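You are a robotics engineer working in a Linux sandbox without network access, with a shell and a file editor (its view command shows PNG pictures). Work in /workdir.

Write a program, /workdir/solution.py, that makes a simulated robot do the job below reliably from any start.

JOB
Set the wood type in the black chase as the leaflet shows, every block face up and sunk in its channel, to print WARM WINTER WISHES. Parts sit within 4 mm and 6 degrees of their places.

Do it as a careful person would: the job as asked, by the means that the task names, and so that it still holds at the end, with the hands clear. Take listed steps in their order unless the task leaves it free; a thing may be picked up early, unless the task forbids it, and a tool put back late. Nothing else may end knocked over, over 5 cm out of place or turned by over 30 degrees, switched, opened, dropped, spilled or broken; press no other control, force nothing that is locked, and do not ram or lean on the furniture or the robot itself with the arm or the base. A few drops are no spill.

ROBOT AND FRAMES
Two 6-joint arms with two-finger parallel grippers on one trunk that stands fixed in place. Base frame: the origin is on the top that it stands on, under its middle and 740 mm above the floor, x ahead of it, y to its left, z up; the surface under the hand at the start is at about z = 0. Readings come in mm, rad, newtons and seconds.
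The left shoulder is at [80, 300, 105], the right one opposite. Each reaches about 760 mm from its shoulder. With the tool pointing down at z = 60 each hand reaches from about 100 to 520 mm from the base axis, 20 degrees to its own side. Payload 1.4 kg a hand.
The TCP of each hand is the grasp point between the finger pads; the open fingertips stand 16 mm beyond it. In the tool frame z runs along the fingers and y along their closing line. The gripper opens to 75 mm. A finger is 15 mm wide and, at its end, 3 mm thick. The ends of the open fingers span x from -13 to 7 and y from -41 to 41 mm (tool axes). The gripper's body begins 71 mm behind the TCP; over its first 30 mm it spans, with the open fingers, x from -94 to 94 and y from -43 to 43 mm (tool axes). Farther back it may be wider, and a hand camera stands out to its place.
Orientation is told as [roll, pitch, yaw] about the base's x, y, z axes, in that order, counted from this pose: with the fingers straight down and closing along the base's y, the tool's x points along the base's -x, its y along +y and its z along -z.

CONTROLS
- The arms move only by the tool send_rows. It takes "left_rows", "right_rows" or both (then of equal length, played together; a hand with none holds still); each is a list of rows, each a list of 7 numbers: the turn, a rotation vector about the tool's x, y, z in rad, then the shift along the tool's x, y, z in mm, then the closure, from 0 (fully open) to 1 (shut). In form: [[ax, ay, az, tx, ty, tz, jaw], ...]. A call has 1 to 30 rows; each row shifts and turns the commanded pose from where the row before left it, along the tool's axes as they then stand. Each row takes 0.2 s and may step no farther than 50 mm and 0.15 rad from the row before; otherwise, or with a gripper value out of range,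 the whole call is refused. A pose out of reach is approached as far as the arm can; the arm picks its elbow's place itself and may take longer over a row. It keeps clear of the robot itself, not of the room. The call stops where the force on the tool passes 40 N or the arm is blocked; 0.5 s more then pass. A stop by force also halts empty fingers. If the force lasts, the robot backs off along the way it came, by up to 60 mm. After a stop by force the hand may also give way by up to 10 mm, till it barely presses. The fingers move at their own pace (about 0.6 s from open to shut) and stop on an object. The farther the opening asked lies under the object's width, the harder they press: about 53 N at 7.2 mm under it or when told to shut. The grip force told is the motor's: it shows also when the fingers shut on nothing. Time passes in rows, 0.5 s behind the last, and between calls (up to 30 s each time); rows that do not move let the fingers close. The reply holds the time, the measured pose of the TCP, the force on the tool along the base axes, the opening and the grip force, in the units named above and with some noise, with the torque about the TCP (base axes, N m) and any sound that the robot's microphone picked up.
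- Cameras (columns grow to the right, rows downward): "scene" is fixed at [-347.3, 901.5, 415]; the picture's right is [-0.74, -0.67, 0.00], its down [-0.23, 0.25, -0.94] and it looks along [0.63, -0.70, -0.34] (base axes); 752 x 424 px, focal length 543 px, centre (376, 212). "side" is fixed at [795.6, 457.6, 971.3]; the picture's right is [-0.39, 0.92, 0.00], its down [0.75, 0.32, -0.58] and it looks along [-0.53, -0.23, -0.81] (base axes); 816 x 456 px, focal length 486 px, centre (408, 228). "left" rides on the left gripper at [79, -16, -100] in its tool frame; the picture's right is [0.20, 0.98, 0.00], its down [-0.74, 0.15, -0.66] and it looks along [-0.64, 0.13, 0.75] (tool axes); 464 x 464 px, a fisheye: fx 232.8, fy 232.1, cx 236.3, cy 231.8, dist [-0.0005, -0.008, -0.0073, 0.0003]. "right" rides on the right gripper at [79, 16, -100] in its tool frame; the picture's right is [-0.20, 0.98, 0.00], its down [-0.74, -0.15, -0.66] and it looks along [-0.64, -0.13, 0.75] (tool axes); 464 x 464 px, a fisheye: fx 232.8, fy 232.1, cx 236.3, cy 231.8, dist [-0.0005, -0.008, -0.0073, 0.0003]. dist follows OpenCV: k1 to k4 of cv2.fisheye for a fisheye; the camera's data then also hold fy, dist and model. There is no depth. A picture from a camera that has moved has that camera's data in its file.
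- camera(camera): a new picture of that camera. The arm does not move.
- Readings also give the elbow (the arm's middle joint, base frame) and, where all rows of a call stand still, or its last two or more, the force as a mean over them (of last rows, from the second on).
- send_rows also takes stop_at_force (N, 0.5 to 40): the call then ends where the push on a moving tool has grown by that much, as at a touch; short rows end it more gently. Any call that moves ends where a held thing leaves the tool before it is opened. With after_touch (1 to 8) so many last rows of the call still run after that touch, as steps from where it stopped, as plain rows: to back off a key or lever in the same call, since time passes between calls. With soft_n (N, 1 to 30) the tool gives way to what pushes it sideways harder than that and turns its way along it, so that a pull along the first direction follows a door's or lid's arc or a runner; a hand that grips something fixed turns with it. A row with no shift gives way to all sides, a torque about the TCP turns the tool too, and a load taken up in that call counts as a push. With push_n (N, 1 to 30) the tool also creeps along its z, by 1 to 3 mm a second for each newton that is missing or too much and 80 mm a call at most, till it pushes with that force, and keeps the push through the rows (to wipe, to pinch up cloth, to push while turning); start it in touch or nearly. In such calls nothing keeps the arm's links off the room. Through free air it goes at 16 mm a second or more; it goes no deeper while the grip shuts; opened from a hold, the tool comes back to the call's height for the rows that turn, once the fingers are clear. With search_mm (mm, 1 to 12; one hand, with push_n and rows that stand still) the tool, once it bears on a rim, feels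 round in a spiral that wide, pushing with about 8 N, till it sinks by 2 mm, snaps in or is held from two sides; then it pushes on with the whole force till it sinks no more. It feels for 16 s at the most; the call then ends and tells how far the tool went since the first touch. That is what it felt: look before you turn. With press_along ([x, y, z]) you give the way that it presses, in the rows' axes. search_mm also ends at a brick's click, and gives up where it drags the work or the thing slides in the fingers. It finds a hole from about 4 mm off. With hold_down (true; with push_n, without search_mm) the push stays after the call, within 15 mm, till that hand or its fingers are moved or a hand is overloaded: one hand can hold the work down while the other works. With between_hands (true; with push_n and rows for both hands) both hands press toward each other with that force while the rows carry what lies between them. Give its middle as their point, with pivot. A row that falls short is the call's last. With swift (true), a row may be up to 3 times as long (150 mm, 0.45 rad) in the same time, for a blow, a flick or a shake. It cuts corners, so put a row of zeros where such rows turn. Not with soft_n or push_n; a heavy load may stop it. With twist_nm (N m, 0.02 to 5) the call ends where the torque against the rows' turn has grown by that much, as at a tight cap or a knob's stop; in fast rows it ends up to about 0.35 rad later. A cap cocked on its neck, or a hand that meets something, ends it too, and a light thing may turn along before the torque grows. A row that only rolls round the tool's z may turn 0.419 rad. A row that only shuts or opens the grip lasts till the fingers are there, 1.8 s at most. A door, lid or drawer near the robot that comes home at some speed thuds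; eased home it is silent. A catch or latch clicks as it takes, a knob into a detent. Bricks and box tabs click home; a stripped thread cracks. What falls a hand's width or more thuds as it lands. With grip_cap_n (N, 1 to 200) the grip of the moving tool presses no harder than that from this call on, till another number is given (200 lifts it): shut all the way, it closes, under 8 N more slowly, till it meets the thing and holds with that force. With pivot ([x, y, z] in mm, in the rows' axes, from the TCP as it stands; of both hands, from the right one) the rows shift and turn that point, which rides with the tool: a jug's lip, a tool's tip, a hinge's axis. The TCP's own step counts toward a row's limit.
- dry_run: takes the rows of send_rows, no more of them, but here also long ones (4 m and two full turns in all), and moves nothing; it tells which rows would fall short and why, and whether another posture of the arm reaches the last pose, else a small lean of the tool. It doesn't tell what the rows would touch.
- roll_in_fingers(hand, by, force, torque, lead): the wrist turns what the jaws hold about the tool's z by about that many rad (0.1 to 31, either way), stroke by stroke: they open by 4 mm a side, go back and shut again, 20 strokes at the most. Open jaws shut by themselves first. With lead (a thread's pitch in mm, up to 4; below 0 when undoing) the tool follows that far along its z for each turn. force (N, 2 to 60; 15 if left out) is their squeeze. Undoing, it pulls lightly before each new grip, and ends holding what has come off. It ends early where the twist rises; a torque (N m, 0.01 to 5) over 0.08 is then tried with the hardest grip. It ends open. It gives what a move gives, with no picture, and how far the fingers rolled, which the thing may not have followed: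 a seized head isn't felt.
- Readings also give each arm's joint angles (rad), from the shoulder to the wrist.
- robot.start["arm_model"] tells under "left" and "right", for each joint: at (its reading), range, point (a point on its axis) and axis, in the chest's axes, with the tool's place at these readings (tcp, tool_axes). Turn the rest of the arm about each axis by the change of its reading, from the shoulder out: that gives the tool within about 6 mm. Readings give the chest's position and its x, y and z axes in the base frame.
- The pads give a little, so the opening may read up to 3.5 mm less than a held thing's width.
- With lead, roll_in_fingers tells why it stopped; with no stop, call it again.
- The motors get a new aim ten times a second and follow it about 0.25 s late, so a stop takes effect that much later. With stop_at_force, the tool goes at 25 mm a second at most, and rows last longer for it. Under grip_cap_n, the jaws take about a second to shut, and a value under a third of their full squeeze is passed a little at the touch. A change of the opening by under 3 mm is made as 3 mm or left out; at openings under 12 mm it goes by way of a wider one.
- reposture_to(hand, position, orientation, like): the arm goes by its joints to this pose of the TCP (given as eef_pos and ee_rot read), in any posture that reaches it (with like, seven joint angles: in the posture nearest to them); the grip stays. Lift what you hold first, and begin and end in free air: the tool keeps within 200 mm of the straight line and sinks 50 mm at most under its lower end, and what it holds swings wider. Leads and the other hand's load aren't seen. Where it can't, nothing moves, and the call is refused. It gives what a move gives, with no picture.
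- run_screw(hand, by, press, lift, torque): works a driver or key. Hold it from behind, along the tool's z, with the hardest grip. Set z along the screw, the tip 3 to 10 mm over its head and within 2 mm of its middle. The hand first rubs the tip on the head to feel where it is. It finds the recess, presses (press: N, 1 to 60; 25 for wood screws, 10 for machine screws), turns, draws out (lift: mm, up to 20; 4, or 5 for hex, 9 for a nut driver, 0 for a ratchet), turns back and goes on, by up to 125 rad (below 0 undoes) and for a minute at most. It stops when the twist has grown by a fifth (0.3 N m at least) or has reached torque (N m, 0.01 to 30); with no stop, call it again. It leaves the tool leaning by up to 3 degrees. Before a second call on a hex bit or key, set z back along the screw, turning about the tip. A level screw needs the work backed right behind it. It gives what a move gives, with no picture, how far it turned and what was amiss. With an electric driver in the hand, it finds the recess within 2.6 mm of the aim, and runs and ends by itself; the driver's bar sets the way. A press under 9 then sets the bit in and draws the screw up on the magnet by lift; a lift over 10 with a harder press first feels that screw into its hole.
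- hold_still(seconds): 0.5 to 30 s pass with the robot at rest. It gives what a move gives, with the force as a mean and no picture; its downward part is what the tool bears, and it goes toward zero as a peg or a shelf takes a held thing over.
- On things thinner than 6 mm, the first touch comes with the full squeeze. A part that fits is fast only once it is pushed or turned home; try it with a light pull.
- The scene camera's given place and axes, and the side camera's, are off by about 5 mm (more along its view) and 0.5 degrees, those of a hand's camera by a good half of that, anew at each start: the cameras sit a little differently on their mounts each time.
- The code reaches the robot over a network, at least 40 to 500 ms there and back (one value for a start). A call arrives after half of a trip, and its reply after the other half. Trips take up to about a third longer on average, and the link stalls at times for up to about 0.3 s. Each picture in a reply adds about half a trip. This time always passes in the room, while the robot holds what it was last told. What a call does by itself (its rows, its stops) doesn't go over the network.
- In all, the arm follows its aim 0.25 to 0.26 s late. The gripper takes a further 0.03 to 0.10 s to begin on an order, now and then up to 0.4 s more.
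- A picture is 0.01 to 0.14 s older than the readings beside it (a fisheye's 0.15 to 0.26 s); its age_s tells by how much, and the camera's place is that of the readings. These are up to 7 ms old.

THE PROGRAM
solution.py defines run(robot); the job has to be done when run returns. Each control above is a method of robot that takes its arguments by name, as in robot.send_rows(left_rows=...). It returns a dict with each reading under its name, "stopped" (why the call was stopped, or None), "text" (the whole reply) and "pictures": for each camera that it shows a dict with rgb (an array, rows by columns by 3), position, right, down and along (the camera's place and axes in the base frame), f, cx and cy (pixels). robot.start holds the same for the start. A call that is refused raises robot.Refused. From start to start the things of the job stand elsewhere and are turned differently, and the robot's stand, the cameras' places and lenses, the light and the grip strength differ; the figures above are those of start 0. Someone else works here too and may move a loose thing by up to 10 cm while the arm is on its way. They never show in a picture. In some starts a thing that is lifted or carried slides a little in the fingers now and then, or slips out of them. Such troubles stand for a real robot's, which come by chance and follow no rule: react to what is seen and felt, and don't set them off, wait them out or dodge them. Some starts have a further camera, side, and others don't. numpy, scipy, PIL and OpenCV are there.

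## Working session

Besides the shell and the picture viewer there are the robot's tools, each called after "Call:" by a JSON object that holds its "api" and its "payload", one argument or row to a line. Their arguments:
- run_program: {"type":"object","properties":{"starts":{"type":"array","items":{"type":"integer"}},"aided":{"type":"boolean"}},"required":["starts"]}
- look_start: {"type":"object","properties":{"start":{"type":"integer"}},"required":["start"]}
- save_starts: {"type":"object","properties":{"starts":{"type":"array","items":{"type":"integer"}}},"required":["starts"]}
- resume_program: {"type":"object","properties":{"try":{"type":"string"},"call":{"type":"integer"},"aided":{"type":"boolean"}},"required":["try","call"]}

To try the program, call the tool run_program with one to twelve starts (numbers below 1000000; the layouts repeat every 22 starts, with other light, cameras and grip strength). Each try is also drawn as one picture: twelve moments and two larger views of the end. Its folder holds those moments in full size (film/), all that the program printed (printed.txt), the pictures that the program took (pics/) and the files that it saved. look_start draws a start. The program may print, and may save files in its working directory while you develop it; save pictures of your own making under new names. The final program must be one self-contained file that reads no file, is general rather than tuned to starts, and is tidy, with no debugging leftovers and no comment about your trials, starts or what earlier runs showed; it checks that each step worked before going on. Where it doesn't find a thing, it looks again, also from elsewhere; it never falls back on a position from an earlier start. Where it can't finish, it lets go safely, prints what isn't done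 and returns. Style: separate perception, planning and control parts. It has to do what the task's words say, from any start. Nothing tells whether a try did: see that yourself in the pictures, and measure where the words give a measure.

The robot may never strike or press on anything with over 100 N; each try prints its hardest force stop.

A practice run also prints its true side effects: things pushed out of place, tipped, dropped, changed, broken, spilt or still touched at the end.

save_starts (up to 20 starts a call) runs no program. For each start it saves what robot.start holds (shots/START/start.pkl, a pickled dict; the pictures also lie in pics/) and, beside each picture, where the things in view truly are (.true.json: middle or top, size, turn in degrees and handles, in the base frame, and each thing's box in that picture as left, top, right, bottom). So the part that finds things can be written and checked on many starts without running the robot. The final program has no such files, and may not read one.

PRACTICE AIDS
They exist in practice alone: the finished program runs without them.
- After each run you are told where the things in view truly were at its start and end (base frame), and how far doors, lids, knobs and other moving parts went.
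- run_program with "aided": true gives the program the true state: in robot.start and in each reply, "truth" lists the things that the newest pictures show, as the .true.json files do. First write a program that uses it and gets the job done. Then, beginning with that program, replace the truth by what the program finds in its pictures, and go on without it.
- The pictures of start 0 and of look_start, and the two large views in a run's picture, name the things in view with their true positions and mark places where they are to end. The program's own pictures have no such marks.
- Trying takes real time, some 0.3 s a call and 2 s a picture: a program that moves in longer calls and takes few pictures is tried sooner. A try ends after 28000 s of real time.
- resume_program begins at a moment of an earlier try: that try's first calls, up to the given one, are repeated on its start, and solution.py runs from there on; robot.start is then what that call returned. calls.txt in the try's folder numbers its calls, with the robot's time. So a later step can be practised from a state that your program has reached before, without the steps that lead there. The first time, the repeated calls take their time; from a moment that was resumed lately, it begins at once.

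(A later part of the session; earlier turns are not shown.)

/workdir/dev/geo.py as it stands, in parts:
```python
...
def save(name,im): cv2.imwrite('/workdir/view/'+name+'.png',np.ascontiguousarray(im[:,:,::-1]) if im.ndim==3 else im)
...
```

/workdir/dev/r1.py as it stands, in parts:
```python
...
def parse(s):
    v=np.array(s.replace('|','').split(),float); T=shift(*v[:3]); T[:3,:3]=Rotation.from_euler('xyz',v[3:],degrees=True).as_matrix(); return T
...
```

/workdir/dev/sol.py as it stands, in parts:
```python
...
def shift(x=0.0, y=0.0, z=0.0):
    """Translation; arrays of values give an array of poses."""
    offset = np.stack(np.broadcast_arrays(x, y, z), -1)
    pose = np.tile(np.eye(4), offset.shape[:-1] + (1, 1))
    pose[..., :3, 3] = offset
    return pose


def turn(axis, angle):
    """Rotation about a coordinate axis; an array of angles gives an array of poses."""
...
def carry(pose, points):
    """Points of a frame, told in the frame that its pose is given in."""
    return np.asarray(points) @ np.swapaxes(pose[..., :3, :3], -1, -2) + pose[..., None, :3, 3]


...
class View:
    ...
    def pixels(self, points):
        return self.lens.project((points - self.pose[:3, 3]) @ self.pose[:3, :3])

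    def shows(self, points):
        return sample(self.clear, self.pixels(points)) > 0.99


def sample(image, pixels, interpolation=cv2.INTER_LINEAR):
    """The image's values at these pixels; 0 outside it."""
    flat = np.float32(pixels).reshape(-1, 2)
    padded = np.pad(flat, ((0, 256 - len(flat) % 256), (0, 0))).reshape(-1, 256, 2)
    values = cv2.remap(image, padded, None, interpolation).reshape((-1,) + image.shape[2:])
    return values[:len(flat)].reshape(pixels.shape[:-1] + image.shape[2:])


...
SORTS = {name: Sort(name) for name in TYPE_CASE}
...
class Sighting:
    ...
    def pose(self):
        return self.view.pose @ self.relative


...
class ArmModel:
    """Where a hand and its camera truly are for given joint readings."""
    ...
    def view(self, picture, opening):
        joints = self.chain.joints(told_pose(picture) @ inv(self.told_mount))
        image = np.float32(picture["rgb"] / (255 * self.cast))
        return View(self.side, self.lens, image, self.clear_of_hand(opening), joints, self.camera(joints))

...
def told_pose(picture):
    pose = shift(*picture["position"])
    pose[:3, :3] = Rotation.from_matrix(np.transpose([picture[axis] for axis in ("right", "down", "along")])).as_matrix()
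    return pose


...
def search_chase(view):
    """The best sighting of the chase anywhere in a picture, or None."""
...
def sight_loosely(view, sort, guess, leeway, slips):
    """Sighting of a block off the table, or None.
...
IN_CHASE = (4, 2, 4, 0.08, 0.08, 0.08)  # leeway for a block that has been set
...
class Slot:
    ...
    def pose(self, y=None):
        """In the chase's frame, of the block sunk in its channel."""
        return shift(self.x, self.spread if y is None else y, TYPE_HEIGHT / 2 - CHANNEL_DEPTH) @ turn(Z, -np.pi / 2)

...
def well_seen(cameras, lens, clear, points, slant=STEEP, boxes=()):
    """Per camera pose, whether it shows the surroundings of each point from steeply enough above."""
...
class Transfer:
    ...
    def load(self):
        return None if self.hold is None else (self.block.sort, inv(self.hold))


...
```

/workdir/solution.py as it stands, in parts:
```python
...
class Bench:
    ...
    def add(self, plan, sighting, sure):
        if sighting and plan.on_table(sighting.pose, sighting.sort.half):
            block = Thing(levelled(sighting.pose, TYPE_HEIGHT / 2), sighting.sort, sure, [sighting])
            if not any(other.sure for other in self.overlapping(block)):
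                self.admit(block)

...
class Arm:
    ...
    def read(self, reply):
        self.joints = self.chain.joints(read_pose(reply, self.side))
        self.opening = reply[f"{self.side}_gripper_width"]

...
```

```bash
cd /workdir; sed -n 1,270p src/i_plan.py
```

```text
# ======================================================================================
# Planning
# ======================================================================================

CARRY_HEIGHT = 40.0  # of the lowest point of the fingers and of what they hold
GRIP_HEIGHT = 10.5  # of the fingertips over the foot of a held block
ENTRY_TILT = {False: 0.13, True: 0.24}  # with which a letter, or a border, enters its channel
TILTS = (0, 0.15, -0.15, 0.33, -0.33, 0.5, -0.5, -0.7)  # of the hand, about the fingers' closing line
LEANS = (0, 0.17, -0.17, 0.33, -0.33)  # of the closing line itself
SKEWS = (0, 0.2, -0.2, 0.4, -0.4, 0.6, -0.6)  # of the closing line, seen from above
LEAN_TO_ROLL, TILT_TO_ROLL = 1.16, max(TILTS) - min(TILTS)  # after which a block that is let go falls onto its next side
WALLS = (1, -1)
BERTH = 9.0  # that a block gives its neighbour on its way down
OVERREACH = 4.5  # by which a block is pushed beyond where it has to meet another
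FINGER_OUTLINE = np.vstack([spaced(line, 6) for line in (
    ((7.5, 1.5, 16),) + FINGER_BACK, ((-1, 1.5, 16),) + FINGER_HEEL,
    ((7.5, 0, 16), (8, 0, -20)), ((3, 1.5, 16), (-4, 5, -4), (-16, 14, -36)))])


def finger_outline(opening):
    """Points all over the lower parts of both fingers, in the tool's frame."""
    return np.vstack(finger_points(FINGER_OUTLINE, opening))


@dataclass(eq=False)
class Grip:
    """A way to take and hold a block. The poses are the tool's, in the block's frame."""
    approach: np.ndarray  # before the fingers shut; they may have to pull the block straight
    hold: np.ndarray
    width: float
    span: float  # the opening at which the fingers first touch
    site: np.ndarray  # the axes of the block as it lies: z up, y from finger to finger
    back: float  # how far the tool has to draw back along itself to be clear of the block
    cost: float
    sets: bool  # whether the block can go into a channel like this


WAYS_UP = np.array([turn(X, k * np.pi / 2) for k in range(4)] + [turn(Y, k * np.pi / 2) for k in (1, 3)]).round()


def grips_on(block):
    return grips_for(block.sort, (block.pose @ WAYS_UP[:4 if block.sort.is_border else 6])[:, 2, Z].argmax())


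@cache
def grips_for(sort, way_up):
    """The plain grips, then the awkward ones for blocks at the edge of reach or next to furniture."""
    def at_depth(pose, opening, depth):
        pose = shift(z=height / 2 - depth - carry(pose, finger_outline(opening))[:, Z].min()) @ pose
        return site @ pose, (depth + 6) / -pose[2, Z]

    plain, awkward = [], []
    for crosswise, flip, offset, tilt in product((0,) if sort.is_border else (0, 1), (0, np.pi),
                                                 (0, 25, -25, 50, -50, 70, -70) if sort.is_border else (0,), TILTS):
        site = WAYS_UP[way_up] @ turn(Z, flip + crosswise * np.pi / 2).round()
        length, width, height = 2 * sort.half @ np.abs(site[:3, :3])
        depth = min(0.36 * height, 14) if way_up else height - GRIP_HEIGHT  # a block rolls better from a shallow grip
        tool = turn(Y, np.pi + tilt) @ shift(*-PINCH)
        hold, back = at_depth(shift(offset) @ tool, 0, depth)
        cost = 4 * abs(tilt) + (offset / 40) ** 2 + 0.2 * crosswise
        sets = not (way_up or crosswise) and abs(tilt) < (0.4 if sort.is_border else 0.2) and abs(offset) < 60
        plain.append(Grip(hold, hold, width, width, site, back, cost, sets))
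        straightens = 0 if sort.is_border else 0.72 * np.arctan2(length, width)  # beyond, it is held by its corners
        for lean, skew in product(LEANS, [skew for skew in SKEWS if abs(skew) <= straightens]):
            span = width / np.cos(skew) + 14 * abs(skew) + 10 * abs(lean)
            approach, back = at_depth(shift(offset) @ turn(Z, skew) @ turn(X, lean) @ tool, span + 12,
                                      min(height - 3.5, depth + abs(lean) * (span + 12) / 2))
            if lean or skew:
                awkward.append(Grip(approach, hold, width, span, site, back, cost + 2 + 9 * abs(lean) + 2 * abs(skew), False))
    return plain, awkward


def rolls_for(sort, grip):
    """The turns with which a held block may be put down to get it nearer to face up, each with its cost.

    The less the block is then beyond its tipping point, the higher the cost; a finger under it takes from that.
    """
    face, hand, half = grip.site[2, :3], inv(grip.site) @ grip.hold, sort.half @ np.abs(grip.site[:3, :3])
    rolls = [(turn(X, way * LEAN_TO_ROLL), LEAN_TO_ROLL - np.arctan2(half[Y], half[Z]) - 0.12) for way in (1, -1)]
    for roll in () if sort.is_border else (turn(Y, TILT_TO_ROLL), turn(Y, -TILT_TO_ROLL)):
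        if min(TILTS) - 0.1 < np.arcsin((roll @ hand)[2, X]) < max(TILTS) + 0.1:
            rolls.append((roll, TILT_TO_ROLL - np.arctan2(half[X], half[Z])))
    return [(np.eye(4), 14 * (face[Z] < 0.5))] + [
        (roll, 20 * max(0.3 - beyond, 0)) for roll, beyond in rolls if roll[2, :3] @ face > face[Z] + 0.4]


@dataclass
class Transfer:
    """One pick and place: into a slot, or onto the table for a new grip."""
    block: Thing
    side: str
    grip: Grip
    goal: np.ndarray  # of the block
    cost: float
    slot: Slot = None
    hold: np.ndarray = None  # as it has turned out, while the block is in the fingers

    @property
    def load(self):
        return None if self.hold is None else (self.block.sort, inv(self.hold))


class Body:
    """The room that an arm takes up."""

    def __init__(self, model):
        self.model = model
        self.hand = np.array(HAND_BALLS, float) * (1, model.chain.side, 1, 1)
        self.links = {joint: np.array(balls, float) for joint, balls in LINK_BALLS.items()}
        self.posts = np.array(POSTS, float)

    def end_balls(self, load=None, finger=FINGER_BALLS):
        """The hand's balls with the fingers' and those of a load, which is a sort and its pose in the tool's frame."""
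        finger = np.array(finger, float)
        fingers = [np.c_[points, finger[:, 3]] for points in finger_points(finger[:, :3], FULL_OPENING * 0.9)]
        if load:
            sort, pose = load
            points = carry(pose, spaced(np.outer((-1, 1), (max(sort.half[X] - 10, 1), 0, 0)), 20))
            fingers.append(np.insert(points, 3, sort.half[Y] + 4, 1))
        return np.vstack([self.hand] + fingers)

    def balls(self, joints, load=None):
        """Centres and radii; those of the upper arm come first, those of the hand last."""
        frames = self.model.chain.frames(joints + self.model.offsets)
        parts = [(frames[joint], balls) for joint, balls in self.links.items()] + [(frames[-1], self.end_balls(load))]
        return (np.concatenate([carry(self.model.base @ frame, balls[:, :3]) for frame, balls in parts], -2),
                np.concatenate([balls[:, 3] for _, balls in parts]))

    def clearance(self, joints, boxes, others=np.empty((0, 4)), load=None, floor=TYPE_HEIGHT):
        """Least distance from the boxes and from other balls, and of the hand from a floor and the robot itself."""
        centres, radii = self.balls(joints, load)
        upper, hand = len(self.links[1]), sum(map(len, self.links.values()))
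        gaps = [(box_distance(centres[..., 2:, :], *box) - radii[2:]).min(-1) for box in boxes]
        gaps.append((centres[..., hand:hand + len(self.hand), Z] - self.hand[:, 3]).min(-1) - floor)
        gaps.append(ball_gap(centres, radii, others[:, :3], others[:, 3]))
        gaps.append(ball_gap(centres[..., upper:, :], radii[upper:], self.posts[:, :3], self.posts[:, 3]))
        gaps.append(ball_gap(centres[..., hand:, :], radii[hand:], centres[..., :upper, :], radii[:upper]))
        return np.min(gaps, 0)

    def shyness(self, joints):
        """About how far the hand lies beyond where the robot stops it for fear of its own body; negative before that."""
        frames = self.model.chain.frames(joints)
        guard = self.end_balls(finger=FINGER_BALLS + [(8, 25, 16, 0)])
        centres, radii = carry(frames[-1], guard[:, :3]), guard[:, 3] + 4
        radii[:len(self.hand)] += np.where(self.hand[:, X] < 0, 11, -13)
        gaps = [(box_distance(centres, *box) - radii).min(-1) for box in FOOT_BOXES]
        gaps.append(ball_gap(centres, radii, self.posts[:, :3], self.posts[:, 3]))
        gaps.append(ball_gap(centres, radii, carry(frames[1], self.links[1][:, :3]), self.links[1][:, 3] + 4))
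        return -np.min(gaps, 0)


def ball_gap(centres, radii, other_centres, other_radii):
    """Least distance between two sets of balls; the first, or both, may come in many postures."""
    if other_centres.ndim == 2:
        distances = cdist(centres.reshape(-1, 3), other_centres).reshape(centres.shape[:-1] + other_radii.shape)
    else:
        distances = norm(centres[..., None, :] - other_centres[..., None, :, :], axis=-1)
    distances -= radii[:, None] + other_radii
    return distances.min((-1, -2), initial=np.inf)


def strain(model, joints):
    """Cost of postures: it grows toward the joints' limits and the stretched elbow, and is infinite beyond."""
    slack = model.slack(joints)
    nearness = np.clip(1 - slack / (0.35, 0.35, 0.45, 0.35, 0.35, 0.35), 0, 1)
    return np.where(slack.min(-1) > 0.045, nearness ** 2 @ (1, 1, 4, 1, 1, 1), np.inf)


def lowest(tools, load=None, opening=50):
    """Height of the lowest point of the fingers and the load."""
    points = np.vstack(finger_points([(7.5, 0, 16), (-1, 0, 16)], opening))
    if load:
        points = np.vstack([points, carry(load[1], load[0].corners)])
    return carry(tools, points)[..., Z].min(-1)


def raised(tools, load=None, height=CARRY_HEIGHT, opening=50):
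    return shift(z=np.maximum(height - lowest(tools, load, opening), 0)) @ tools


class Planner:
    """Postures, routes and grips for one arm at a time, while the other rests."""

    MARGIN = 8.0

    def __init__(self, arms, bench):
        self.arms, self.bench = arms, bench
        self.models = {side: arm.model for side, arm in arms.items()}
        self.bodies = {side: Body(model) for side, model in self.models.items()}
        self.parking = {side: self.upright_postures(side, (85,), (0,)) for side in arms}
        self.stations = {side: np.vstack([self.parking[side], self.upright_postures(side, (150,), (0.2,), 250),
                                          self.upright_postures(side, (220,), (0.55,), 250)]) for side in arms}
        self.lookouts = {side: self.upright_postures(side, (110, 155), (0, 0.4)) for side in arms}
        self.resting = {side: arm.joints for side, arm in arms.items()}  # where each arm waits for the other
        self.failures = Counter()  # by sort, and by side and grip, since a block was last set
        self.tried_spots = []  # on the table, likewise

    def upright_postures(self, side, heights, leans, reach=540):
        chain = self.models[side].chain
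        azimuth, radius, roll, height, lean = (values.ravel() for values in np.meshgrid(
            np.arange(-1.8, 1.81, 0.2), np.arange(190, reach + 1, 50), np.linspace(-1.8, 1.8, 7), heights, leans))
        tools = (shift(*chain.root[:2]) @ turn(Z, azimuth) @ shift(radius, 0, height) @ turn(Y, np.pi - lean)
                 @ turn(Z, roll) @ shift(Chain.TOOL[0, 3]))
        joints = chain.joints(tools)
        joints = joints[(strain(self.models[side], joints) < 1.2) & (tools[:, 0, 3] > 20)]
        return joints[in_batches(self.bodies[side].shyness, joints) < -20]

    def clearance(self, side, joints, load=None, other_rests=True):
        """Least distance from anything; the other arm is taken to be at its rest, or else where it is."""
        other = OTHER[side]
        centres, radii = self.bodies[other].balls(self.resting[other] if other_rests else self.arms[other].joints)
        others = np.c_[centres, radii + 20]
        return in_batches(lambda some: self.bodies[side].clearance(some, self.bench.furniture, others, load), joints)

    def barred(self, side, joints, radius):
        """Whether the hand is near a pose that the robot has refused it."""
        marks = [(0, 0, 0), (-90, 0, -80), (0, 60, -80)]
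        points = carry(self.models[side].chain.tool(joints), marks)
        gaps = [norm(points - carry(pose, marks), axis=-1).max(-1) for pose in self.arms[side].barred]
        return np.min(gaps + [np.full(joints.shape[:-1], np.inf)], 0) < radius

    def least_cost(self, side, tools):
        return strain(self.models[side], self.models[side].joints(tools))

    def posture_cost(self, side, tools):
        """Cost of these poses of the tool; infinite where they are out of reach or touch something."""
        joints = self.models[side].joints(tools)
        cost = strain(self.models[side], joints)
        able = np.isfinite(cost)
        gap, shyness = self.clearance(side, joints[able]), self.bodies[side].shyness(joints[able])
        free = (gap > 0) & (shyness < 15) & ~self.barred(side, joints[able], 14)
        tightness = np.interp(gap, (0, self.MARGIN / 2, 25), (20, 1.7, 0)) + np.maximum(1 + shyness / 20, 0) ** 2 * 4
        cost[able] += np.where(free, tightness, np.inf)
        return cost

    # ---- Routes ----

    def leg(self, side, start, end, load):
        """The straight way in the joints, lifted where it would sag, or None if something is in the way."""
        model = self.models[side]
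        path = np.linspace(start, end, int(np.abs(end - start).max() / 0.05) + 2)
        tools = model.tool(path)
        path = model.joints(raised(tools, load, min(1.5 * CARRY_HEIGHT, *lowest(tools[[0, -1]], load))))
        if not ((path > Chain.LOW) & (path < Chain.HIGH)).all():
            return None
        gaps = np.stack([self.clearance(side, path, load, False), -self.bodies[side].shyness(path)], 1)
        away = np.abs(path[:, None] - path[[0, -1]]).max(-1)
        needed = np.minimum((gaps[[0, -1]] - 2 + 20 * away[..., None]).min(1), 2 * self.MARGIN)
        barred = self.barred(side, path, np.clip(100 * away.min(1), 0, 30))
        return path if (gaps >= needed).all() and not barred.any() else None

    def sidesteps(self, side, joints):
        """Postures round about this one, by which the hand may get out of a corner."""
        model = self.models[side]
        tool = model.tool(joints)
        steps = to_pose(np.array(list(product((-45, 0, 45), (-45, 0, 45), (0, 60), [0], [0], (-0.7, 0, 0.7)))))
        postures = model.joints(shift(*tool[:3, 3]) @ steps @ shift(*-tool[:3, 3]) @ tool)
        return postures[np.isfinite(strain(model, postures))]

    def route(self, side, start, end, load=None):
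        """Joint angles along a free way, or None. Legs are tried from station to station, the most promising first."""
        @cache
        def leg(first, second):
            return self.leg(side, stops[first], stops[second], load)

        stops = np.array([start, end])
        if leg(0, 1) is not None:
            return leg(0, 1)
```

```bash
cd /workdir; python3 - <<'EOF'
import ast,re,collections
s=open('solution.py').read(); t=ast.parse(s)
names=collections.Counter(re.findall(r'[A-Za-z_]\w*',s))
defs=set()
for n in ast.walk(t):
    if isinstance(n,(ast.FunctionDef,ast.ClassDef)): defs.add(n.name)
    if isinstance(n,ast.Name) and isinstance(n.ctx,ast.Store): defs.add(n.id)
    if isinstance(n,ast.Attribute) and isinstance(n.ctx,ast.Store): defs.add(n.attr)
    if isinstance(n,ast.alias): defs.add((n.asname or n.name).split('.')[0])
    if isinstance(n,ast.arg): defs.add(n.arg)
print('used once:',[d for d in defs if names[d]==1])
print('max line',max(map(len,s.split('\n'))))
for w in ('open(','truth','pickle','debug','TODO','trial run','start 0','imwrite','save','sleep'):
    print(w,[i+1 for i,l in enumerate(s.split('\n')) if w in l][:6])
print([l.strip() for l in s.split('\n') if 'print(' in l])
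EOF
md5sum solution.py; cp solution.py dev/final_a.py
```

```text
used once: ['CHANNEL_PLAY']
max line 129
open( []
truth []
pickle []
debug []
TODO []
trial run []
start 0 []
imwrite []
save []
sleep []
['print(f"{slot.name}: {setback}; trying again")', 'print(f"While clearing the hand: {setback}")', 'print(f"Spacing the line: {setback}; trying again")', 'print("The form is set.")', 'print(f"Not done: {setback}. Still open: {\', \'.join(slot.name for slot in slots if not slot.block) or \'all\'}.")']
311c2a5c5b72fd92dae6e8f662508fa2  solution.py
```

Call:
{"api": "run_program", "payload": {
  "starts": [20,21,51,56,58,63,66,67]
}}

```text
start 20: the program ran to its end; ended at 1212 s after 844 calls; force stops 0; side effects: none; picture: runs/042_start20/film.png
truly, at the start (base frame, mm): diamond border block middle [578.0, 346.0, 12.0], turned 1.0 degrees; diamond border block middle [260.0, -467.0, 12.0], turned 169.0 degrees; star block middle [206.0, -301.0, 12.0], turned -112.0 degrees; letter w block middle [299.0, -240.0, 12.0], turned 153.0 degrees; letter a block middle [102.0, -118.0, 12.0], turned 90.0 degrees; letter r block middle [375.0, 263.0, 12.0], turned 48.0 degrees; letter m block middle [412.0, 374.0, 12.0], turned 64.0 degrees; star block middle [406.0, -346.0, 12.0], turned 53.0 degrees; letter w block middle [146.0, 128.0, 12.0], turned 26.0 degrees; letter i block middle [329.0, -141.0, 12.0], turned 103.0 degrees; letter n block middle [577.0, -301.0, 12.0], turned -7.0 degrees; letter t block middle [465.0, -375.0, 12.0], turned -51.0 degrees; letter e block middle [428.0, 195.0, 12.0], turned 144.0 degrees; letter r block middle [189.0, 317.0, 12.0], turned 120.0 degrees; letter w block middle [340.0, 377.0, 12.0],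 turned 90.0 degrees; letter i block middle [520.0, 414.0, 12.0], turned -68.0 degrees
truly, at the end (base frame, mm): diamond border block middle [232.0, 20.0, 15.0], turned -90.0 degrees; diamond border block middle [436.0, 19.0, 15.0], turned -90.0 degrees; star block middle [390.0, 105.0, 15.0], turned 90.0 degrees; letter w block middle [390.0, -32.0, 15.0], turned -90.0 degrees; letter a block middle [391.0, 5.0, 15.0], turned -90.0 degrees; letter r block middle [390.0, 38.0, 15.0], turned -90.0 degrees; letter m block middle [390.0, 73.0, 15.0], turned -90.0 degrees; star block middle [390.0, -65.0, 15.0], turned 90.0 degrees; letter w block middle [335.0, -49.0, 15.0], turned -90.0 degrees; letter i block middle [334.0, -19.0, 15.0], turned 90.0 degrees; letter n block middle [334.0, 6.0, 15.0], turned -90.0 degrees; letter t block middle [334.0, 40.0, 15.0], turned -90.0 degrees; letter e block middle [279.0, 64.0, 15.0], turned -90.0 degrees; letter r block middle [335.0, 96.0, 15.0], turned -90.0 degrees; letter w block middle [280.0, -42.0, 15.0], turned -90.0 degrees; letter i block middle [279.0, -12.0, 15.0], turned 90.0 degrees
The form is set.

start 21: the program ran to its end; ended at 1171 s after 779 calls; force stops 0; side effects: none; picture: runs/042_start21/film.png
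truly, at the start (base frame, mm): diamond border block middle [400.0, 233.0, 12.0], turned 94.0 degrees; diamond border block middle [463.0, -350.0, 12.0], turned 7.0 degrees; star block middle [151.0, -357.0, 12.0], turned -59.0 degrees; letter w block middle [407.0, -531.0, 12.0], turned -79.0 degrees; letter a block middle [281.0, -293.0, 12.0], turned 1.0 degrees; letter r block middle [382.0, 97.0, 12.0], turned 112.0 degrees; letter m block middle [265.0, 341.0, 12.0], turned -128.0 degrees; star block middle [113.0, -54.0, 12.0], turned 114.0 degrees; letter w block middle [544.0, 198.0, 12.0], turned -106.0 degrees; letter i block middle [291.0, -424.0, 12.0], turned -106.0 degrees; letter n block middle [247.0, -488.0, 12.0], turned 129.0 degrees; letter t block middle [215.0, -253.0, 12.0], turned -94.0 degrees; letter e block middle [257.0, 83.0, 12.0], turned 37.0 degrees; letter r block middle [140.0, 332.0, 12.0], turned -26.0 degrees; letter w block middle [341.0, 221.0, 12.0], turned -153.0 degrees; letter i block middle [112.0, 182.0, 12.0], turned 115.0 degrees
truly, at the end (base frame, mm): diamond border block middle [233.0, -80.0, 15.0], turned -90.0 degrees; diamond border block middle [437.0, -79.0, 15.0], turned 90.0 degrees; star block middle [390.0, 5.0, 15.0], turned 90.0 degrees; letter w block middle [391.0, -132.0, 15.0], turned -90.0 degrees; letter a block middle [391.0, -95.0, 15.0], turned -90.0 degrees; letter r block middle [390.0, -62.0, 15.0], turned -90.0 degrees; letter m block middle [391.0, -27.0, 15.0], turned -90.0 degrees; star block middle [391.0, -165.0, 15.0], turned 90.0 degrees; letter w block middle [280.0, -142.0, 15.0], turned -90.0 degrees; letter i block middle [335.0, -119.0, 15.0], turned 90.0 degrees; letter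 n block middle [335.0, -94.0, 15.0], turned -90.0 degrees; letter t block middle [334.0, -59.0, 15.0], turned -90.0 degrees; letter e block middle [280.0, -36.0, 15.0], turned -90.0 degrees; letter r block middle [335.0, -4.0, 15.0], turned -90.0 degrees; letter w block middle [335.0, -149.0, 15.0], turned -90.0 degrees; letter i block middle [280.0, -112.0, 15.0], turned -90.0 degrees
* of *WARM*: the right arm would come too near the robot itself; trying again
The form is set.

start 51: the program ran to its end; ended at 1049 s after 763 calls; force stops 0; side effects: none; picture: runs/042_start51/film.png
truly, at the start (base frame, mm): diamond border block middle [499.0, 513.0, 12.0], turned -3.0 degrees; diamond border block middle [296.0, 41.0, 12.0], turned -5.0 degrees; star block middle [255.0, 362.0, 12.0], turned 87.0 degrees; letter w block middle [295.0, -260.0, 12.0], turned -38.0 degrees; letter a block middle [225.0, -67.0, 12.0], turned 162.0 degrees; letter r block middle [411.0, 644.0, 12.0], turned 67.0 degrees; letter m block middle [193.0, 382.0, 12.0], turned 91.0 degrees; star block middle [460.0, 72.0, 12.0], turned 124.0 degrees; letter w block middle [256.0, 481.0, 12.0], turned -176.0 degrees; letter i block middle [519.0, -201.0, 12.0], turned -61.0 degrees; letter n block middle [104.0, -62.0, 12.0], turned -88.0 degrees; letter t block middle [290.0, -40.0, 12.0], turned 119.0 degrees; letter e block middle [122.0, 532.0, 12.0], turned 179.0 degrees; letter r block middle [318.0, 446.0, 12.0], turned 94.0 degrees; letter w block middle [358.0, 514.0, 12.0], turned 114.0 degrees; letter i block middle [180.0, 476.0, 12.0], turned 65.0 degrees
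truly, at the end (base frame, mm): diamond border block middle [233.0, 219.0, 15.0], turned -90.0 degrees; diamond border block middle [437.0, 221.0, 15.0], turned 90.0 degrees; star block middle [390.0, 135.0, 15.0], turned -90.0 degrees; letter w block middle [279.0, 158.0, 15.0], turned -90.0 degrees; letter a block middle [390.0, 205.0, 15.0], turned -90.0 degrees; letter r block middle [335.0, 296.0, 15.0], turned -90.0 degrees; letter m block middle [390.0, 273.0, 15.0], turned -90.0 degrees; star block middle [390.0, 305.0, 15.0], turned -90.0 degrees; letter w block middle [334.0, 151.0, 15.0], turned -90.0 degrees; letter i block middle [280.0, 188.0, 15.0], turned 90.0 degrees; letter n block middle [335.0, 206.0, 15.0], turned -90.0 degrees; letter t block middle [335.0, 240.0, 15.0], turned -90.0 degrees; letter e block middle [336.0, 268.0, 15.0], turned -90.0 degrees; letter r block middle [390.0, 238.0, 15.0], turned -90.0 degrees; letter w block middle [390.0, 168.0, 15.0], turned -90.0 degrees; letter i block middle [335.0, 181.0, 15.0], turned -90.0 degrees
The form is set.

start 56: the program ran to its end; ended at 1159 s after 776 calls; force stops 0; side effects: none; picture: runs/042_start56/film.png
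truly, at the start (base frame, mm): diamond border block middle [438.0, 278.0, 12.0], turned -90.0 degrees; diamond border block middle [523.0, -298.0, 12.0], turned 139.0 degrees; star block middle [444.0, -405.0, 12.0], turned -120.0 degrees; letter w block middle [297.0, -332.0, 12.0], turned 1.0 degrees; letter a block middle [229.0, -202.0, 12.0], turned -134.0 degrees; letter r block middle [609.0, 291.0, 12.0], turned 86.0 degrees; letter m block middle [169.0, 40.0, 12.0], turned -86.0 degrees; star block middle [100.0, -68.0, 12.0], turned 110.0 degrees; letter w block middle [372.0, 424.0, 12.0], turned 36.0 degrees; letter i block middle [356.0, -176.0, 12.0], turned 134.0 degrees; letter n block middle [105.0, 9.0, 12.0], turned 76.0 degrees; letter t block middle [167.0, -88.0, 12.0], turned -97.0 degrees; letter e block middle [320.0, 171.0, 12.0], turned 79.0 degrees; letter r block middle [155.0, 225.0, 12.0], turned 133.0 degrees; letter w block middle [217.0, 334.0, 12.0], turned 98.0 degrees; letter i block middle [220.0, 178.0, 12.0], turned 24.0 degrees
truly, at the end (base frame, mm): diamond border block middle [437.0, 19.0, 15.0], turned 90.0 degrees; diamond border block middle [233.0, 21.0, 15.0], turned -90.0 degrees; star block middle [390.0, -65.0, 15.0], turned 90.0 degrees; letter w block middle [279.0, -42.0, 15.0], turned -90.0 degrees; letter a block middle [390.0, 5.0, 15.0], turned -90.0 degrees; letter r block middle [335.0, 96.0, 15.0], turned -91.0 degrees; letter m block middle [390.0, 73.0, 15.0], turned -90.0 degrees; star block middle [390.0, 105.0, 15.0], turned 90.0 degrees; letter w block middle [335.0, -49.0, 15.0], turned -90.0 degrees; letter i block middle [335.0, -19.0, 15.0], turned -90.0 degrees; letter n block middle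 [335.0, 6.0, 15.0], turned -90.0 degrees; letter t block middle [335.0, 39.0, 15.0], turned -91.0 degrees; letter e block middle [335.0, 68.0, 15.0], turned -91.0 degrees; letter r block middle [390.0, 38.0, 15.0], turned -90.0 degrees; letter w block middle [390.0, -32.0, 15.0], turned -90.0 degrees; letter i block middle [279.0, -12.0, 15.0], turned -90.0 degrees
The form is set.

start 58: the program ran to its end; ended at 1286 s after 840 calls; force stops 0; side effects: none; picture: runs/042_start58/film.png
truly, at the start (base frame, mm): diamond border block middle [419.0, 464.0, 12.0], turned -93.0 degrees; diamond border block middle [515.0, -97.0, 12.0], turned -51.0 degrees; star block middle [250.0, -135.0, 12.0], turned 70.0 degrees; letter w block middle [447.0, 41.0, 12.0], turned -140.0 degrees; letter a block middle [343.0, -199.0, 12.0], turned -171.0 degrees; letter r block middle [340.0, 544.0, 12.0], turned 143.0 degrees; letter m block middle [65.0, 478.0, 12.0], turned 136.0 degrees; star block middle [417.0, -198.0, 12.0], turned 17.0 degrees; letter w block middle [279.0, 409.0, 12.0], turned -28.0 degrees; letter i block middle [137.0, -112.0, 12.0], turned 77.0 degrees; letter n block middle [222.0, -62.0, 12.0], turned -12.0 degrees; letter t block middle [222.0, 59.0, 12.0], turned 77.0 degrees; letter e block middle [184.0, 488.0, 12.0], turned 23.0 degrees; letter r block middle [146.0, 294.0, 12.0], turned -114.0 degrees; letter w block middle [135.0, 683.0, 12.0], turned -32.0 degrees; letter i block middle [516.0, 618.0, 12.0], turned 148.0 degrees
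truly, at the end (base frame, mm): diamond border block middle [437.0, 219.0, 15.0], turned -90.0 degrees; diamond border block middle [232.0, 219.0, 15.0], turned -90.0 degrees; star block middle [390.0, 135.0, 15.0], turned 90.0 degrees; letter w block middle [280.0, 158.0, 15.0], turned -90.0 degrees; letter a block middle [390.0, 205.0, 15.0], turned -90.0 degrees; letter r block middle [391.0, 238.0, 15.0], turned -90.0 degrees; letter m block middle [391.0, 273.0, 15.0], turned -90.0 degrees; star block middle [390.0, 305.0, 15.0], turned 90.0 degrees; letter w block middle [390.0, 168.0, 15.0], turned -90.0 degrees; letter i block middle [334.0, 181.0, 15.0], turned 90.0 degrees; letter n block middle [335.0, 206.0, 15.0], turned -90.0 degrees; letter t block middle [335.0, 241.0, 15.0], turned -90.0 degrees; letter e block middle [335.0, 268.0, 15.0], turned -90.0 degrees; letter r block middle [335.0, 296.0, 15.0], turned -90.0 degrees; letter w block middle [335.0, 151.0, 15.0], turned -90.0 degrees; letter i block middle [280.0, 188.0, 15.0], turned 90.0 degrees
R of WINTER: the block is not in the fingers; trying again
The form is set.

start 63: the program ran to its end; ended at 1022 s after 732 calls; force stops 0; side effects: none; picture: runs/042_start63/film.png
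truly, at the start (base frame, mm): diamond border block middle [509.0, 320.0, 12.0], turned -32.0 degrees; diamond border block middle [606.0, -321.0, 12.0], turned -62.0 degrees; star block middle [156.0, -136.0, 12.0], turned -134.0 degrees; letter w block middle [311.0, -346.0, 12.0], turned -148.0 degrees; letter a block middle [274.0, -439.0, 12.0], turned 51.0 degrees; letter r block middle [435.0, 194.0, 12.0], turned -177.0 degrees; letter m block middle [221.0, 327.0, 12.0], turned 29.0 degrees; star block middle [479.0, -262.0, 12.0], turned 78.0 degrees; letter w block middle [192.0, 181.0, 12.0], turned -150.0 degrees; letter i block middle [169.0, -408.0, 12.0], turned -163.0 degrees; letter n block middle [381.0, -289.0, 12.0], turned -145.0 degrees; letter t block middle [289.0, -238.0, 12.0], turned 132.0 degrees; letter e block middle [134.0, -67.0, 12.0], turned -14.0 degrees; letter r block middle [85.0, 123.0, 12.0], turned -36.0 degrees; letter w block middle [364.0, 181.0, 12.0], turned -60.0 degrees; letter i block middle [374.0, 277.0, 12.0], turned 163.0 degrees
truly, at the end (base frame, mm): diamond border block middle [438.0, -31.0, 15.0], turned -90.0 degrees; diamond border block middle [233.0, -29.0, 15.0], turned 90.0 degrees; star block middle [391.0, -115.0, 15.0], turned -90.0 degrees; letter w block middle [391.0, -82.0, 15.0], turned -90.0 degrees; letter a block middle [390.0, -45.0, 15.0], turned -90.0 degrees; letter r block middle [335.0, 46.0, 15.0], turned -90.0 degrees; letter m block middle [390.0, 23.0, 15.0], turned -90.0 degrees; star block middle [390.0, 55.0, 15.0], turned 90.0 degrees; letter w block middle [335.0, -99.0, 15.0], turned -90.0 degrees; letter i block middle [335.0, -69.0, 15.0], turned -90.0 degrees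; letter n block middle [334.0, -44.0, 15.0], turned -90.0 degrees; letter t block middle [334.0, -9.0, 15.0], turned -90.0 degrees; letter e block middle [335.0, 18.0, 15.0], turned -90.0 degrees; letter r block middle [390.0, -12.0, 15.0], turned -90.0 degrees; letter w block middle [279.0, -92.0, 15.0], turned -90.0 degrees; letter i block middle [280.0, -62.0, 15.0], turned 90.0 degrees
The form is set.

start 66: the program ran to its end; ended at 1091 s after 840 calls; force stops 0; side effects: none; picture: runs/042_start66/film.png
truly, at the start (base frame, mm): diamond border block middle [473.0, 450.0, 12.0], turned 95.0 degrees; diamond border block middle [554.0, -57.0, 12.0], turned -165.0 degrees; star block middle [79.0, 70.0, 12.0], turned 171.0 degrees; letter w block middle [216.0, -87.0, 12.0], turned 107.0 degrees; letter a block middle [159.0, -198.0, 12.0], turned 152.0 degrees; letter r block middle [353.0, 381.0, 12.0], turned -140.0 degrees; letter m block middle [155.0, 391.0, 12.0], turned 106.0 degrees; star block middle [301.0, 32.0, 12.0], turned 167.0 degrees; letter w block middle [437.0, 632.0, 12.0], turned 71.0 degrees; letter i block middle [156.0, 11.0, 12.0], turned 41.0 degrees; letter n block middle [404.0, -95.0, 12.0], turned -114.0 degrees; letter t block middle [134.0, -107.0, 12.0], turned 67.0 degrees; letter e block middle [262.0, 366.0, 12.0], turned -81.0 degrees; letter r block middle [299.0, 481.0, 12.0], turned 14.0 degrees; letter w block middle [188.0, 458.0, 12.0], turned 35.0 degrees; letter i block middle [269.0, 635.0, 12.0], turned 7.0 degrees
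truly, at the end (base frame, mm): diamond border block middle [437.0, 219.0, 15.0], turned -90.0 degrees; diamond border block middle [233.0, 220.0, 15.0], turned -90.0 degrees; star block middle [390.0, 305.0, 15.0], turned -90.0 degrees; letter w block middle [335.0, 151.0, 15.0], turned -90.0 degrees; letter a block middle [390.0, 205.0, 15.0], turned -90.0 degrees; letter r block middle [335.0, 296.0, 15.0], turned -90.0 degrees; letter m block middle [390.0, 273.0, 15.0], turned -90.0 degrees; star block middle [390.0, 135.0, 15.0], turned 90.0 degrees; letter w block middle [279.0, 158.0, 15.0], turned -90.0 degrees; letter i block middle [334.0, 181.0, 15.0], turned 90.0 degrees; letter n block middle [335.0, 206.0, 15.0], turned -90.0 degrees; letter t block middle [336.0, 240.0, 15.0], turned -90.0 degrees; letter e block middle [336.0, 268.0, 15.0], turned -90.0 degrees; letter r block middle [390.0, 238.0, 15.0], turned -90.0 degrees; letter w block middle [390.0, 168.0, 15.0], turned -90.0 degrees; letter i block middle [280.0, 188.0, 15.0], turned 90.0 degrees
The form is set.

start 67: the program ran to its end; ended at 1092 s after 779 calls; force stops 0; side effects: none; picture: runs/042_start67/film.png
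truly, at the start (base frame, mm): diamond border block middle [543.0, 380.0, 12.0], turned 179.0 degrees; diamond border block middle [399.0, -280.0, 12.0], turned -57.0 degrees; star block middle [298.0, -277.0, 12.0], turned 35.0 degrees; letter w block middle [355.0, -65.0, 12.0], turned 114.0 degrees; letter a block middle [233.0, -182.0, 12.0], turned 38.0 degrees; letter r block middle [284.0, 448.0, 12.0], turned 153.0 degrees; letter m block middle [203.0, 404.0, 12.0], turned 4.0 degrees; star block middle [451.0, -107.0, 12.0], turned -67.0 degrees; letter w block middle [347.0, 360.0, 12.0], turned -98.0 degrees; letter i block middle [108.0, -167.0, 12.0], turned -178.0 degrees; letter n block middle [34.0, -109.0, 12.0], turned -107.0 degrees; letter t block middle [447.0, -32.0, 12.0], turned -148.0 degrees; letter e block middle [429.0, 333.0, 12.0], turned -61.0 degrees; letter r block middle [319.0, 506.0, 12.0], turned 116.0 degrees; letter w block middle [477.0, 474.0, 12.0], turned -73.0 degrees; letter i block middle [398.0, 489.0, 12.0], turned 57.0 degrees
truly, at the end (base frame, mm): diamond border block middle [437.0, 119.0, 15.0], turned 90.0 degrees; diamond border block middle [233.0, 121.0, 15.0], turned 90.0 degrees; star block middle [390.0, 35.0, 15.0], turned 90.0 degrees; letter w block middle [280.0, 58.0, 15.0], turned -90.0 degrees; letter a block middle [390.0, 105.0, 15.0], turned -90.0 degrees; letter r block middle [391.0, 138.0, 15.0], turned -90.0 degrees; letter m block middle [391.0, 173.0, 15.0], turned -90.0 degrees; star block middle [390.0, 205.0, 15.0], turned 90.0 degrees; letter w block middle [390.0, 68.0, 15.0], turned -90.0 degrees; letter i block middle [280.0, 88.0, 15.0], turned 90.0 degrees; letter n block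 middle [335.0, 106.0, 15.0], turned -90.0 degrees; letter t block middle [335.0, 141.0, 15.0], turned -90.0 degrees; letter e block middle [336.0, 168.0, 15.0], turned -90.0 degrees; letter r block middle [335.0, 196.0, 15.0], turned -90.0 degrees; letter w block middle [335.0, 51.0, 15.0], turned -90.0 degrees; letter i block middle [335.0, 81.0, 15.0], turned -90.0 degrees
The form is set.
```

```bash
cd /workdir; ls runs/042_start20 runs/042_start20/film; ls runs/042_start20/pics | tail -8; python3 -c "
from PIL import Image
print(Image.open('runs/042_start20/film.png').size)"
```

```text
runs/042_start20:
calls.txt
film
film.png
pics
printed.txt
solution.py

runs/042_start20/film:
00_0s.png
01_43s.png
02_95s.png
03_137s.png
04_192s.png
05_298s.png
06_419s.png
07_638s.png
08_747s.png
09_875s.png
10_1079s.png
11_1212s.png
892_left.json
892_left.png
896_left.json
896_left.png
899_left.json
899_left.png
902_left.json
902_left.png
(1280, 1000)
```

View /workdir/runs/042_start20/film.png

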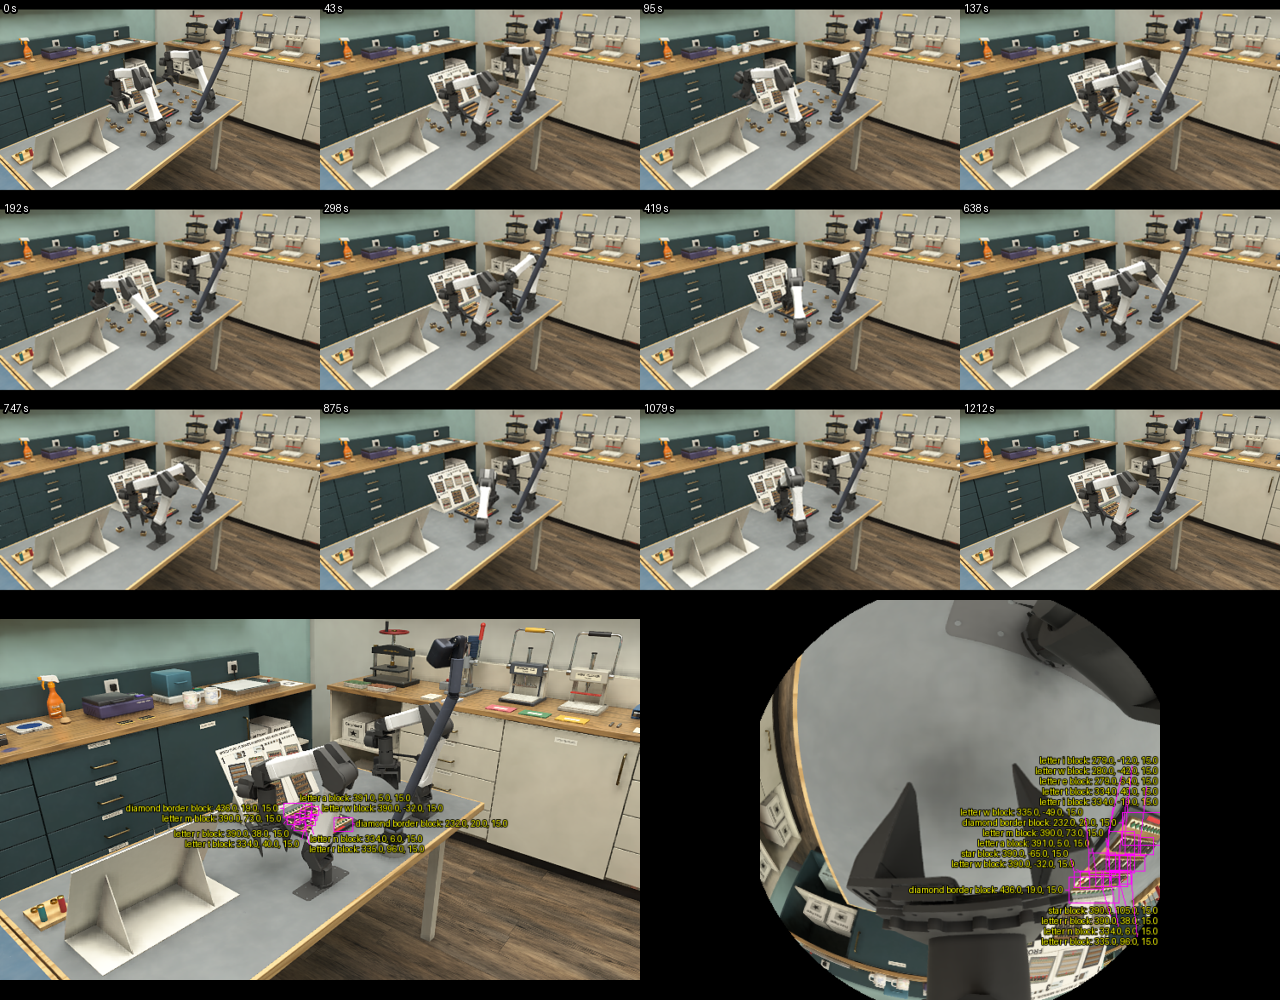

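```bash
cd /workdir; cat runs/042_start20/pics/902_left.json; grep -n "def view" -A14 src/f_calib.py; grep -n "class ArmModel" -A32 src/f_calib.py | head -60; grep -n "def sight_chase" -A8 src/e_edges.py; ls dev | tr '\n' ' ' | cut -c1-1500
```

```text
{"position": [247.5, 81.0, 153.6], "right": [0.5734, 0.8151, -0.0827], "down": [0.4058, -0.1949, 0.8929], "along": [0.7117, -0.5456, -0.4426], "f": 232.8, "cx": 236.3, "cy": 231.8, "fy": 232.1, "dist": [-0.0005, -0.008, -0.0073, 0.0003], "model": "fisheye", "age_s": 0.188}52:    def view(self, picture, opening):
53-        joints = self.chain.joints(told_pose(picture) @ inv(self.told_mount))
54-        image = np.float32(picture["rgb"] / (255 * self.cast))
55-        return View(self.side, self.lens, image, self.clear_of_hand(opening), joints, self.camera(joints))
56-
57-    def clear_of_hand(self, opening, for_held=False):
58-        """1 for the pixels in which neither the hand nor the lens's rim hides the room, or a thing between the fingers."""
59-        rays = self.lens.rays @ self.mount[:3, :3].T
60-        hidden = np.uint8((self.lens.rays[..., Z] < 0.495) | (-rays[..., X] > 1.55 * rays[..., Z]))
61-        for finger in finger_points(FINGER_BACK + FINGER_HEEL + FINGER_REST, opening):
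62-            if not for_held or self.mount[1, 3] * np.sign(finger[:, Y].mean()) > opening / 2 + 2:
63-                outline = self.lens.project(carry(inv(self.mount), finger))
64-                cv2.fillConvexPoly(hidden, cv2.convexHull(np.int32(outline.round())), 1)
65-        rim = 5 if self.fingers else 15
66-        return np.float32(1 - cv2.dilate(hidden, cv2.getStructuringElement(cv2.MORPH_ELLIPSE, (rim, rim))))
4:class ArmModel:
5-    """Where a hand and its camera truly are for given joint readings."""
6-
7-    BASE, OFFSETS, MOUNT = slice(0, 6), slice(6, 12), slice(12, 18)
8-    LEEWAY = np.r_[(6.0,) * 3, (0.015,) * 3, (0.015,) * 3, (0.055,) * 3, (2.0, 2.0, 4.0), (0.005,) * 3]
9-
10-    def __init__(self, side, picture, tool):
11-        self.side = side
12-        self.chain = Chain(1 if side == "left" else -1)
13-        self.lens = Lens(picture)
14-        self.told_mount = inv(tool) @ told_pose(picture)
15-        self.fingers = None  # their sighting
16-        self.set_errors(np.zeros(len(self.LEEWAY)))
17-        self.cast = 1
18-        self.cast = colour_cast(self.view(picture, FULL_OPENING))
19-
20-    def set_errors(self, errors):
21-        self.errors = errors
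22-        self.base = shift(*self.chain.root) @ to_pose(errors[self.BASE]) @ shift(*-self.chain.root)
23-        self.offsets = errors[self.OFFSETS]
24-        self.mount = self.told_mount @ to_pose(errors[self.MOUNT])
25-
26-    def tool(self, joints):
27-        return self.base @ self.chain.tool(joints + self.offsets)
28-
29-    def camera(self, joints):
30-        return self.tool(joints) @ self.mount
31-
32-    def joints(self, tool, nearest=False):
33-        return self.chain.joints(inv(self.base) @ tool, nearest) - self.offsets
34-
35-    def slack(self, joints):
36-        """How far each joint is from its limits, which its error brings nearer: the wrist's most with the arm stretched."""
101:def sight_chase(view, guess, blocks=(), leeway=(1, 1, 0.7, 0.003, 0.003, 0.003), reaches=(9, 6, 4, 3)):
102-    """Sighting of the chase near a guessed pose, or None."""
103-    blockers = [(inv(guess) @ block.pose, block.sort.half + 1.5) for block in blocks]
104-    found = CHASE_EDGES.fit(view, inv(view.pose) @ guess, leeway, reaches, blockers)
105-    return found if found and found.misfit < 0.25 and found.share > 0.15 else None
106-
107-
108-def sight_fingers(views, mount):
109-    """Sighting of the open fingers, which alone stay put through the pictures of a hand."""
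a1.py a2.py a3.py a4.py a5.py a6.py b1.py b2.py b3.py b4.py b5.py b6.py blockfit.py build.py chase_xy.pkl chasefit.py crops.pkl drops.py dry_sets.pkl e.py ed.py ev.sh explib.py f1.py f2.py final_a.py finger.pkl g1.py g2.py g3.py geo.py glyph0.pkl glyphs0.py h1.py h2.py h3.py h4.py h5.py h6.py h7.py h_fit.pkl hunt0.py hunt1.py hunt2.py hunt3.py i1.py ins.py j1.py k1.py k2.py k3.py kin.py last_solution.py lay.py layouts.pkl lg.sh lq.sh m1.py moves.pkl n1.py n2.py n3.py n4.py n_fit.pkl o1.txt o2.txt obs12.pkl obs12b.pkl p1.py p2.py plot.py q1.py q2.py q3.py q4.py q5.py r1.py r2.py r3.py r4.py r5.py r6.py s1.py s2.py s3.py s4.py s5.py s6.py s7.py s8.py s9.py s_fit.pkl s_fit_S.pkl s_views.pkl sh_truth.pkl sol.py t1.py t2.py t3.py t4.py t5.py t6.py t7.py t8.py t9.py tr.py trace.py u1.py u2.py u3.py u4.py v1.py v2.py v3.py v4.py v5.py v6.py v7.py v8.py v9.py w1.py w2.py w3.py w4.py wglyph.py x1.py x10.py x11.py x12.py x13.py x14.py x2.py x3.py x4.py x5.py x6.py x7.py x8.py x9.py y1.py y2.py y3.py y4.py y5.py y6.py y7.py y8.py y9.py z1.py z10.py z11.py z12.py z13.py z14.py z15.py z16.py z2.py z3.py z4.py z5.py z6.py z7.py z8.py z9.py 
```

```bash
cd /workdir/dev; cat > endview.py <<'EOF'
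import sys,glob,json,cv2,numpy as np
from PIL import Image
import sol
from sol import *
AIM=[-62.4,-32.1,-11.2,17.2,46.1,71.9]
tiles=[]
for d in sorted(sum([glob.glob(f'/workdir/runs/{r}*') for r in sys.argv[2:]],[])):
    fs=sorted(glob.glob(d+'/pics/*_left.json')+glob.glob(d+'/pics/*_right.json'),key=lambda f:int(f.split('/')[-1].split('_')[0]))[-7:]
    views=[]
    for f in fs:
        p=json.load(open(f)); p['rgb']=np.array(Image.open(f[:-4]+'png').convert('RGB')); side='left' if 'left' in f.split('/')[-1] else 'right'
        mount=np.eye(4); s=1 if side=='left' else -1
        mount[:3,:3]=np.array([[0.2*s,0.98,0],[-0.74,0.15*s,-0.66],[-0.64,0.13*s,0.75]]).T; mount[:3,3]=(79,-16*s,-100)
        u,_,vt=np.linalg.svd(mount[:3,:3]); mount[:3,:3]=u@vt
        m=ArmModel(side,p,told_pose(p)@inv(mount)); v=m.view(p,75); v.pose=told_pose(p)
        c=search_chase(v)
        if c: v.pose=inv(c.relative); v.raw=p['rgb']; views.append(v)
    # top view in the chase's frame, far border up
    xs=np.arange(125,-125,-0.62); ys=np.arange(108,-108,-0.62)
    P=np.stack(np.broadcast_arrays(xs[:,None],ys,11.0),-1)
    best=np.zeros(P.shape[:2]); im=np.zeros(P.shape,np.uint8)
    for v in views[-4:]:
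        r=P-v.pose[:3,3]; q=-r[...,2]/norm(r,axis=-1)**2*v.shows(P)
        im[q>best]=sample(v.raw,v.pixels(P),cv2.INTER_CUBIC)[q>best]; best=np.maximum(best,q)
    im=np.uint8(np.clip(im*(215/np.percentile(im,98)),0,255))
    for y in AIM: c=int((108-y)/0.62); r=int((125+55.5+19)/0.62); cv2.line(im,(c,r),(c,r+10),(0,255,255),1)
    name=d.split('start')[1]; cv2.putText(im,name,(2,14),0,0.5,(255,255,0),1); tiles.append(im)
    out=[]
    for ch,y in zip('WISHES',AIM):
        res=[]
        for v in views[-4:]:
            g=shift(-55.5,y,-0.5)@turn(Z,-np.pi/2)
            if not well_seen(v.pose,v.lens,v.clear,carry(g,[(0,0,11.5)]),1.15)[0]: continue
            f=sight_loosely(v,SORTS[ch],g,IN_CHASE,[])
            o=sight_loosely(v,SORTS[ch],g@turn(Z,np.pi),IN_CHASE,[]) if ch=='S' else None
            if f: res.append((f.misfit,f.pose[1,3]-y,f.pose[2,3]+0.5,(o.misfit/f.misfit if o else 0)))
        if res:
            a=np.array(res); b=np.median(a,0)
            out.append(f"{ch} dy{b[1]:+.1f} dz{b[2]:+.1f}"+(f" flip x{b[3]:.2f}" if ch=='S' else ''))
        else: out.append(ch+' ?')
    print(name,' | '.join(out))
while len(tiles)%4: tiles.append(tiles[0]*0)
Image.fromarray(np.vstack([np.hstack(tiles[i:i+4]) for i in range(0,len(tiles),4)])).save(f'/workdir/view/{sys.argv[1]}.png')
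EOF
python3 endview.py end042 042_
```

```text
20 W ? | I ? | S ? | H ? | E ? | S ?
21 W ? | I ? | S ? | H ? | E ? | S ?
51 W ? | I ? | S ? | H ? | E ? | S ?
56 W ? | I ? | S ? | H ? | E ? | S ?
58 W ? | I ? | S ? | H ? | E ? | S ?
63 W ? | I ? | S ? | H ? | E ? | S ?
66 W ? | I ? | S ? | H ? | E ? | S ?
67 W ? | I ? | S ? | H ? | E ? | S ?/workdir/dev/endview.py:25: RuntimeWarning: divide by zero encountered in scalar divide
  im=np.uint8(np.clip(im*(215/np.percentile(im,98)),0,255))
/workdir/dev/endview.py:25: RuntimeWarning: invalid value encountered in multiply
  im=np.uint8(np.clip(im*(215/np.percentile(im,98)),0,255))
/workdir/dev/endview.py:25: RuntimeWarning: invalid value encountered in cast
  im=np.uint8(np.clip(im*(215/np.percentile(im,98)),0,255))
```

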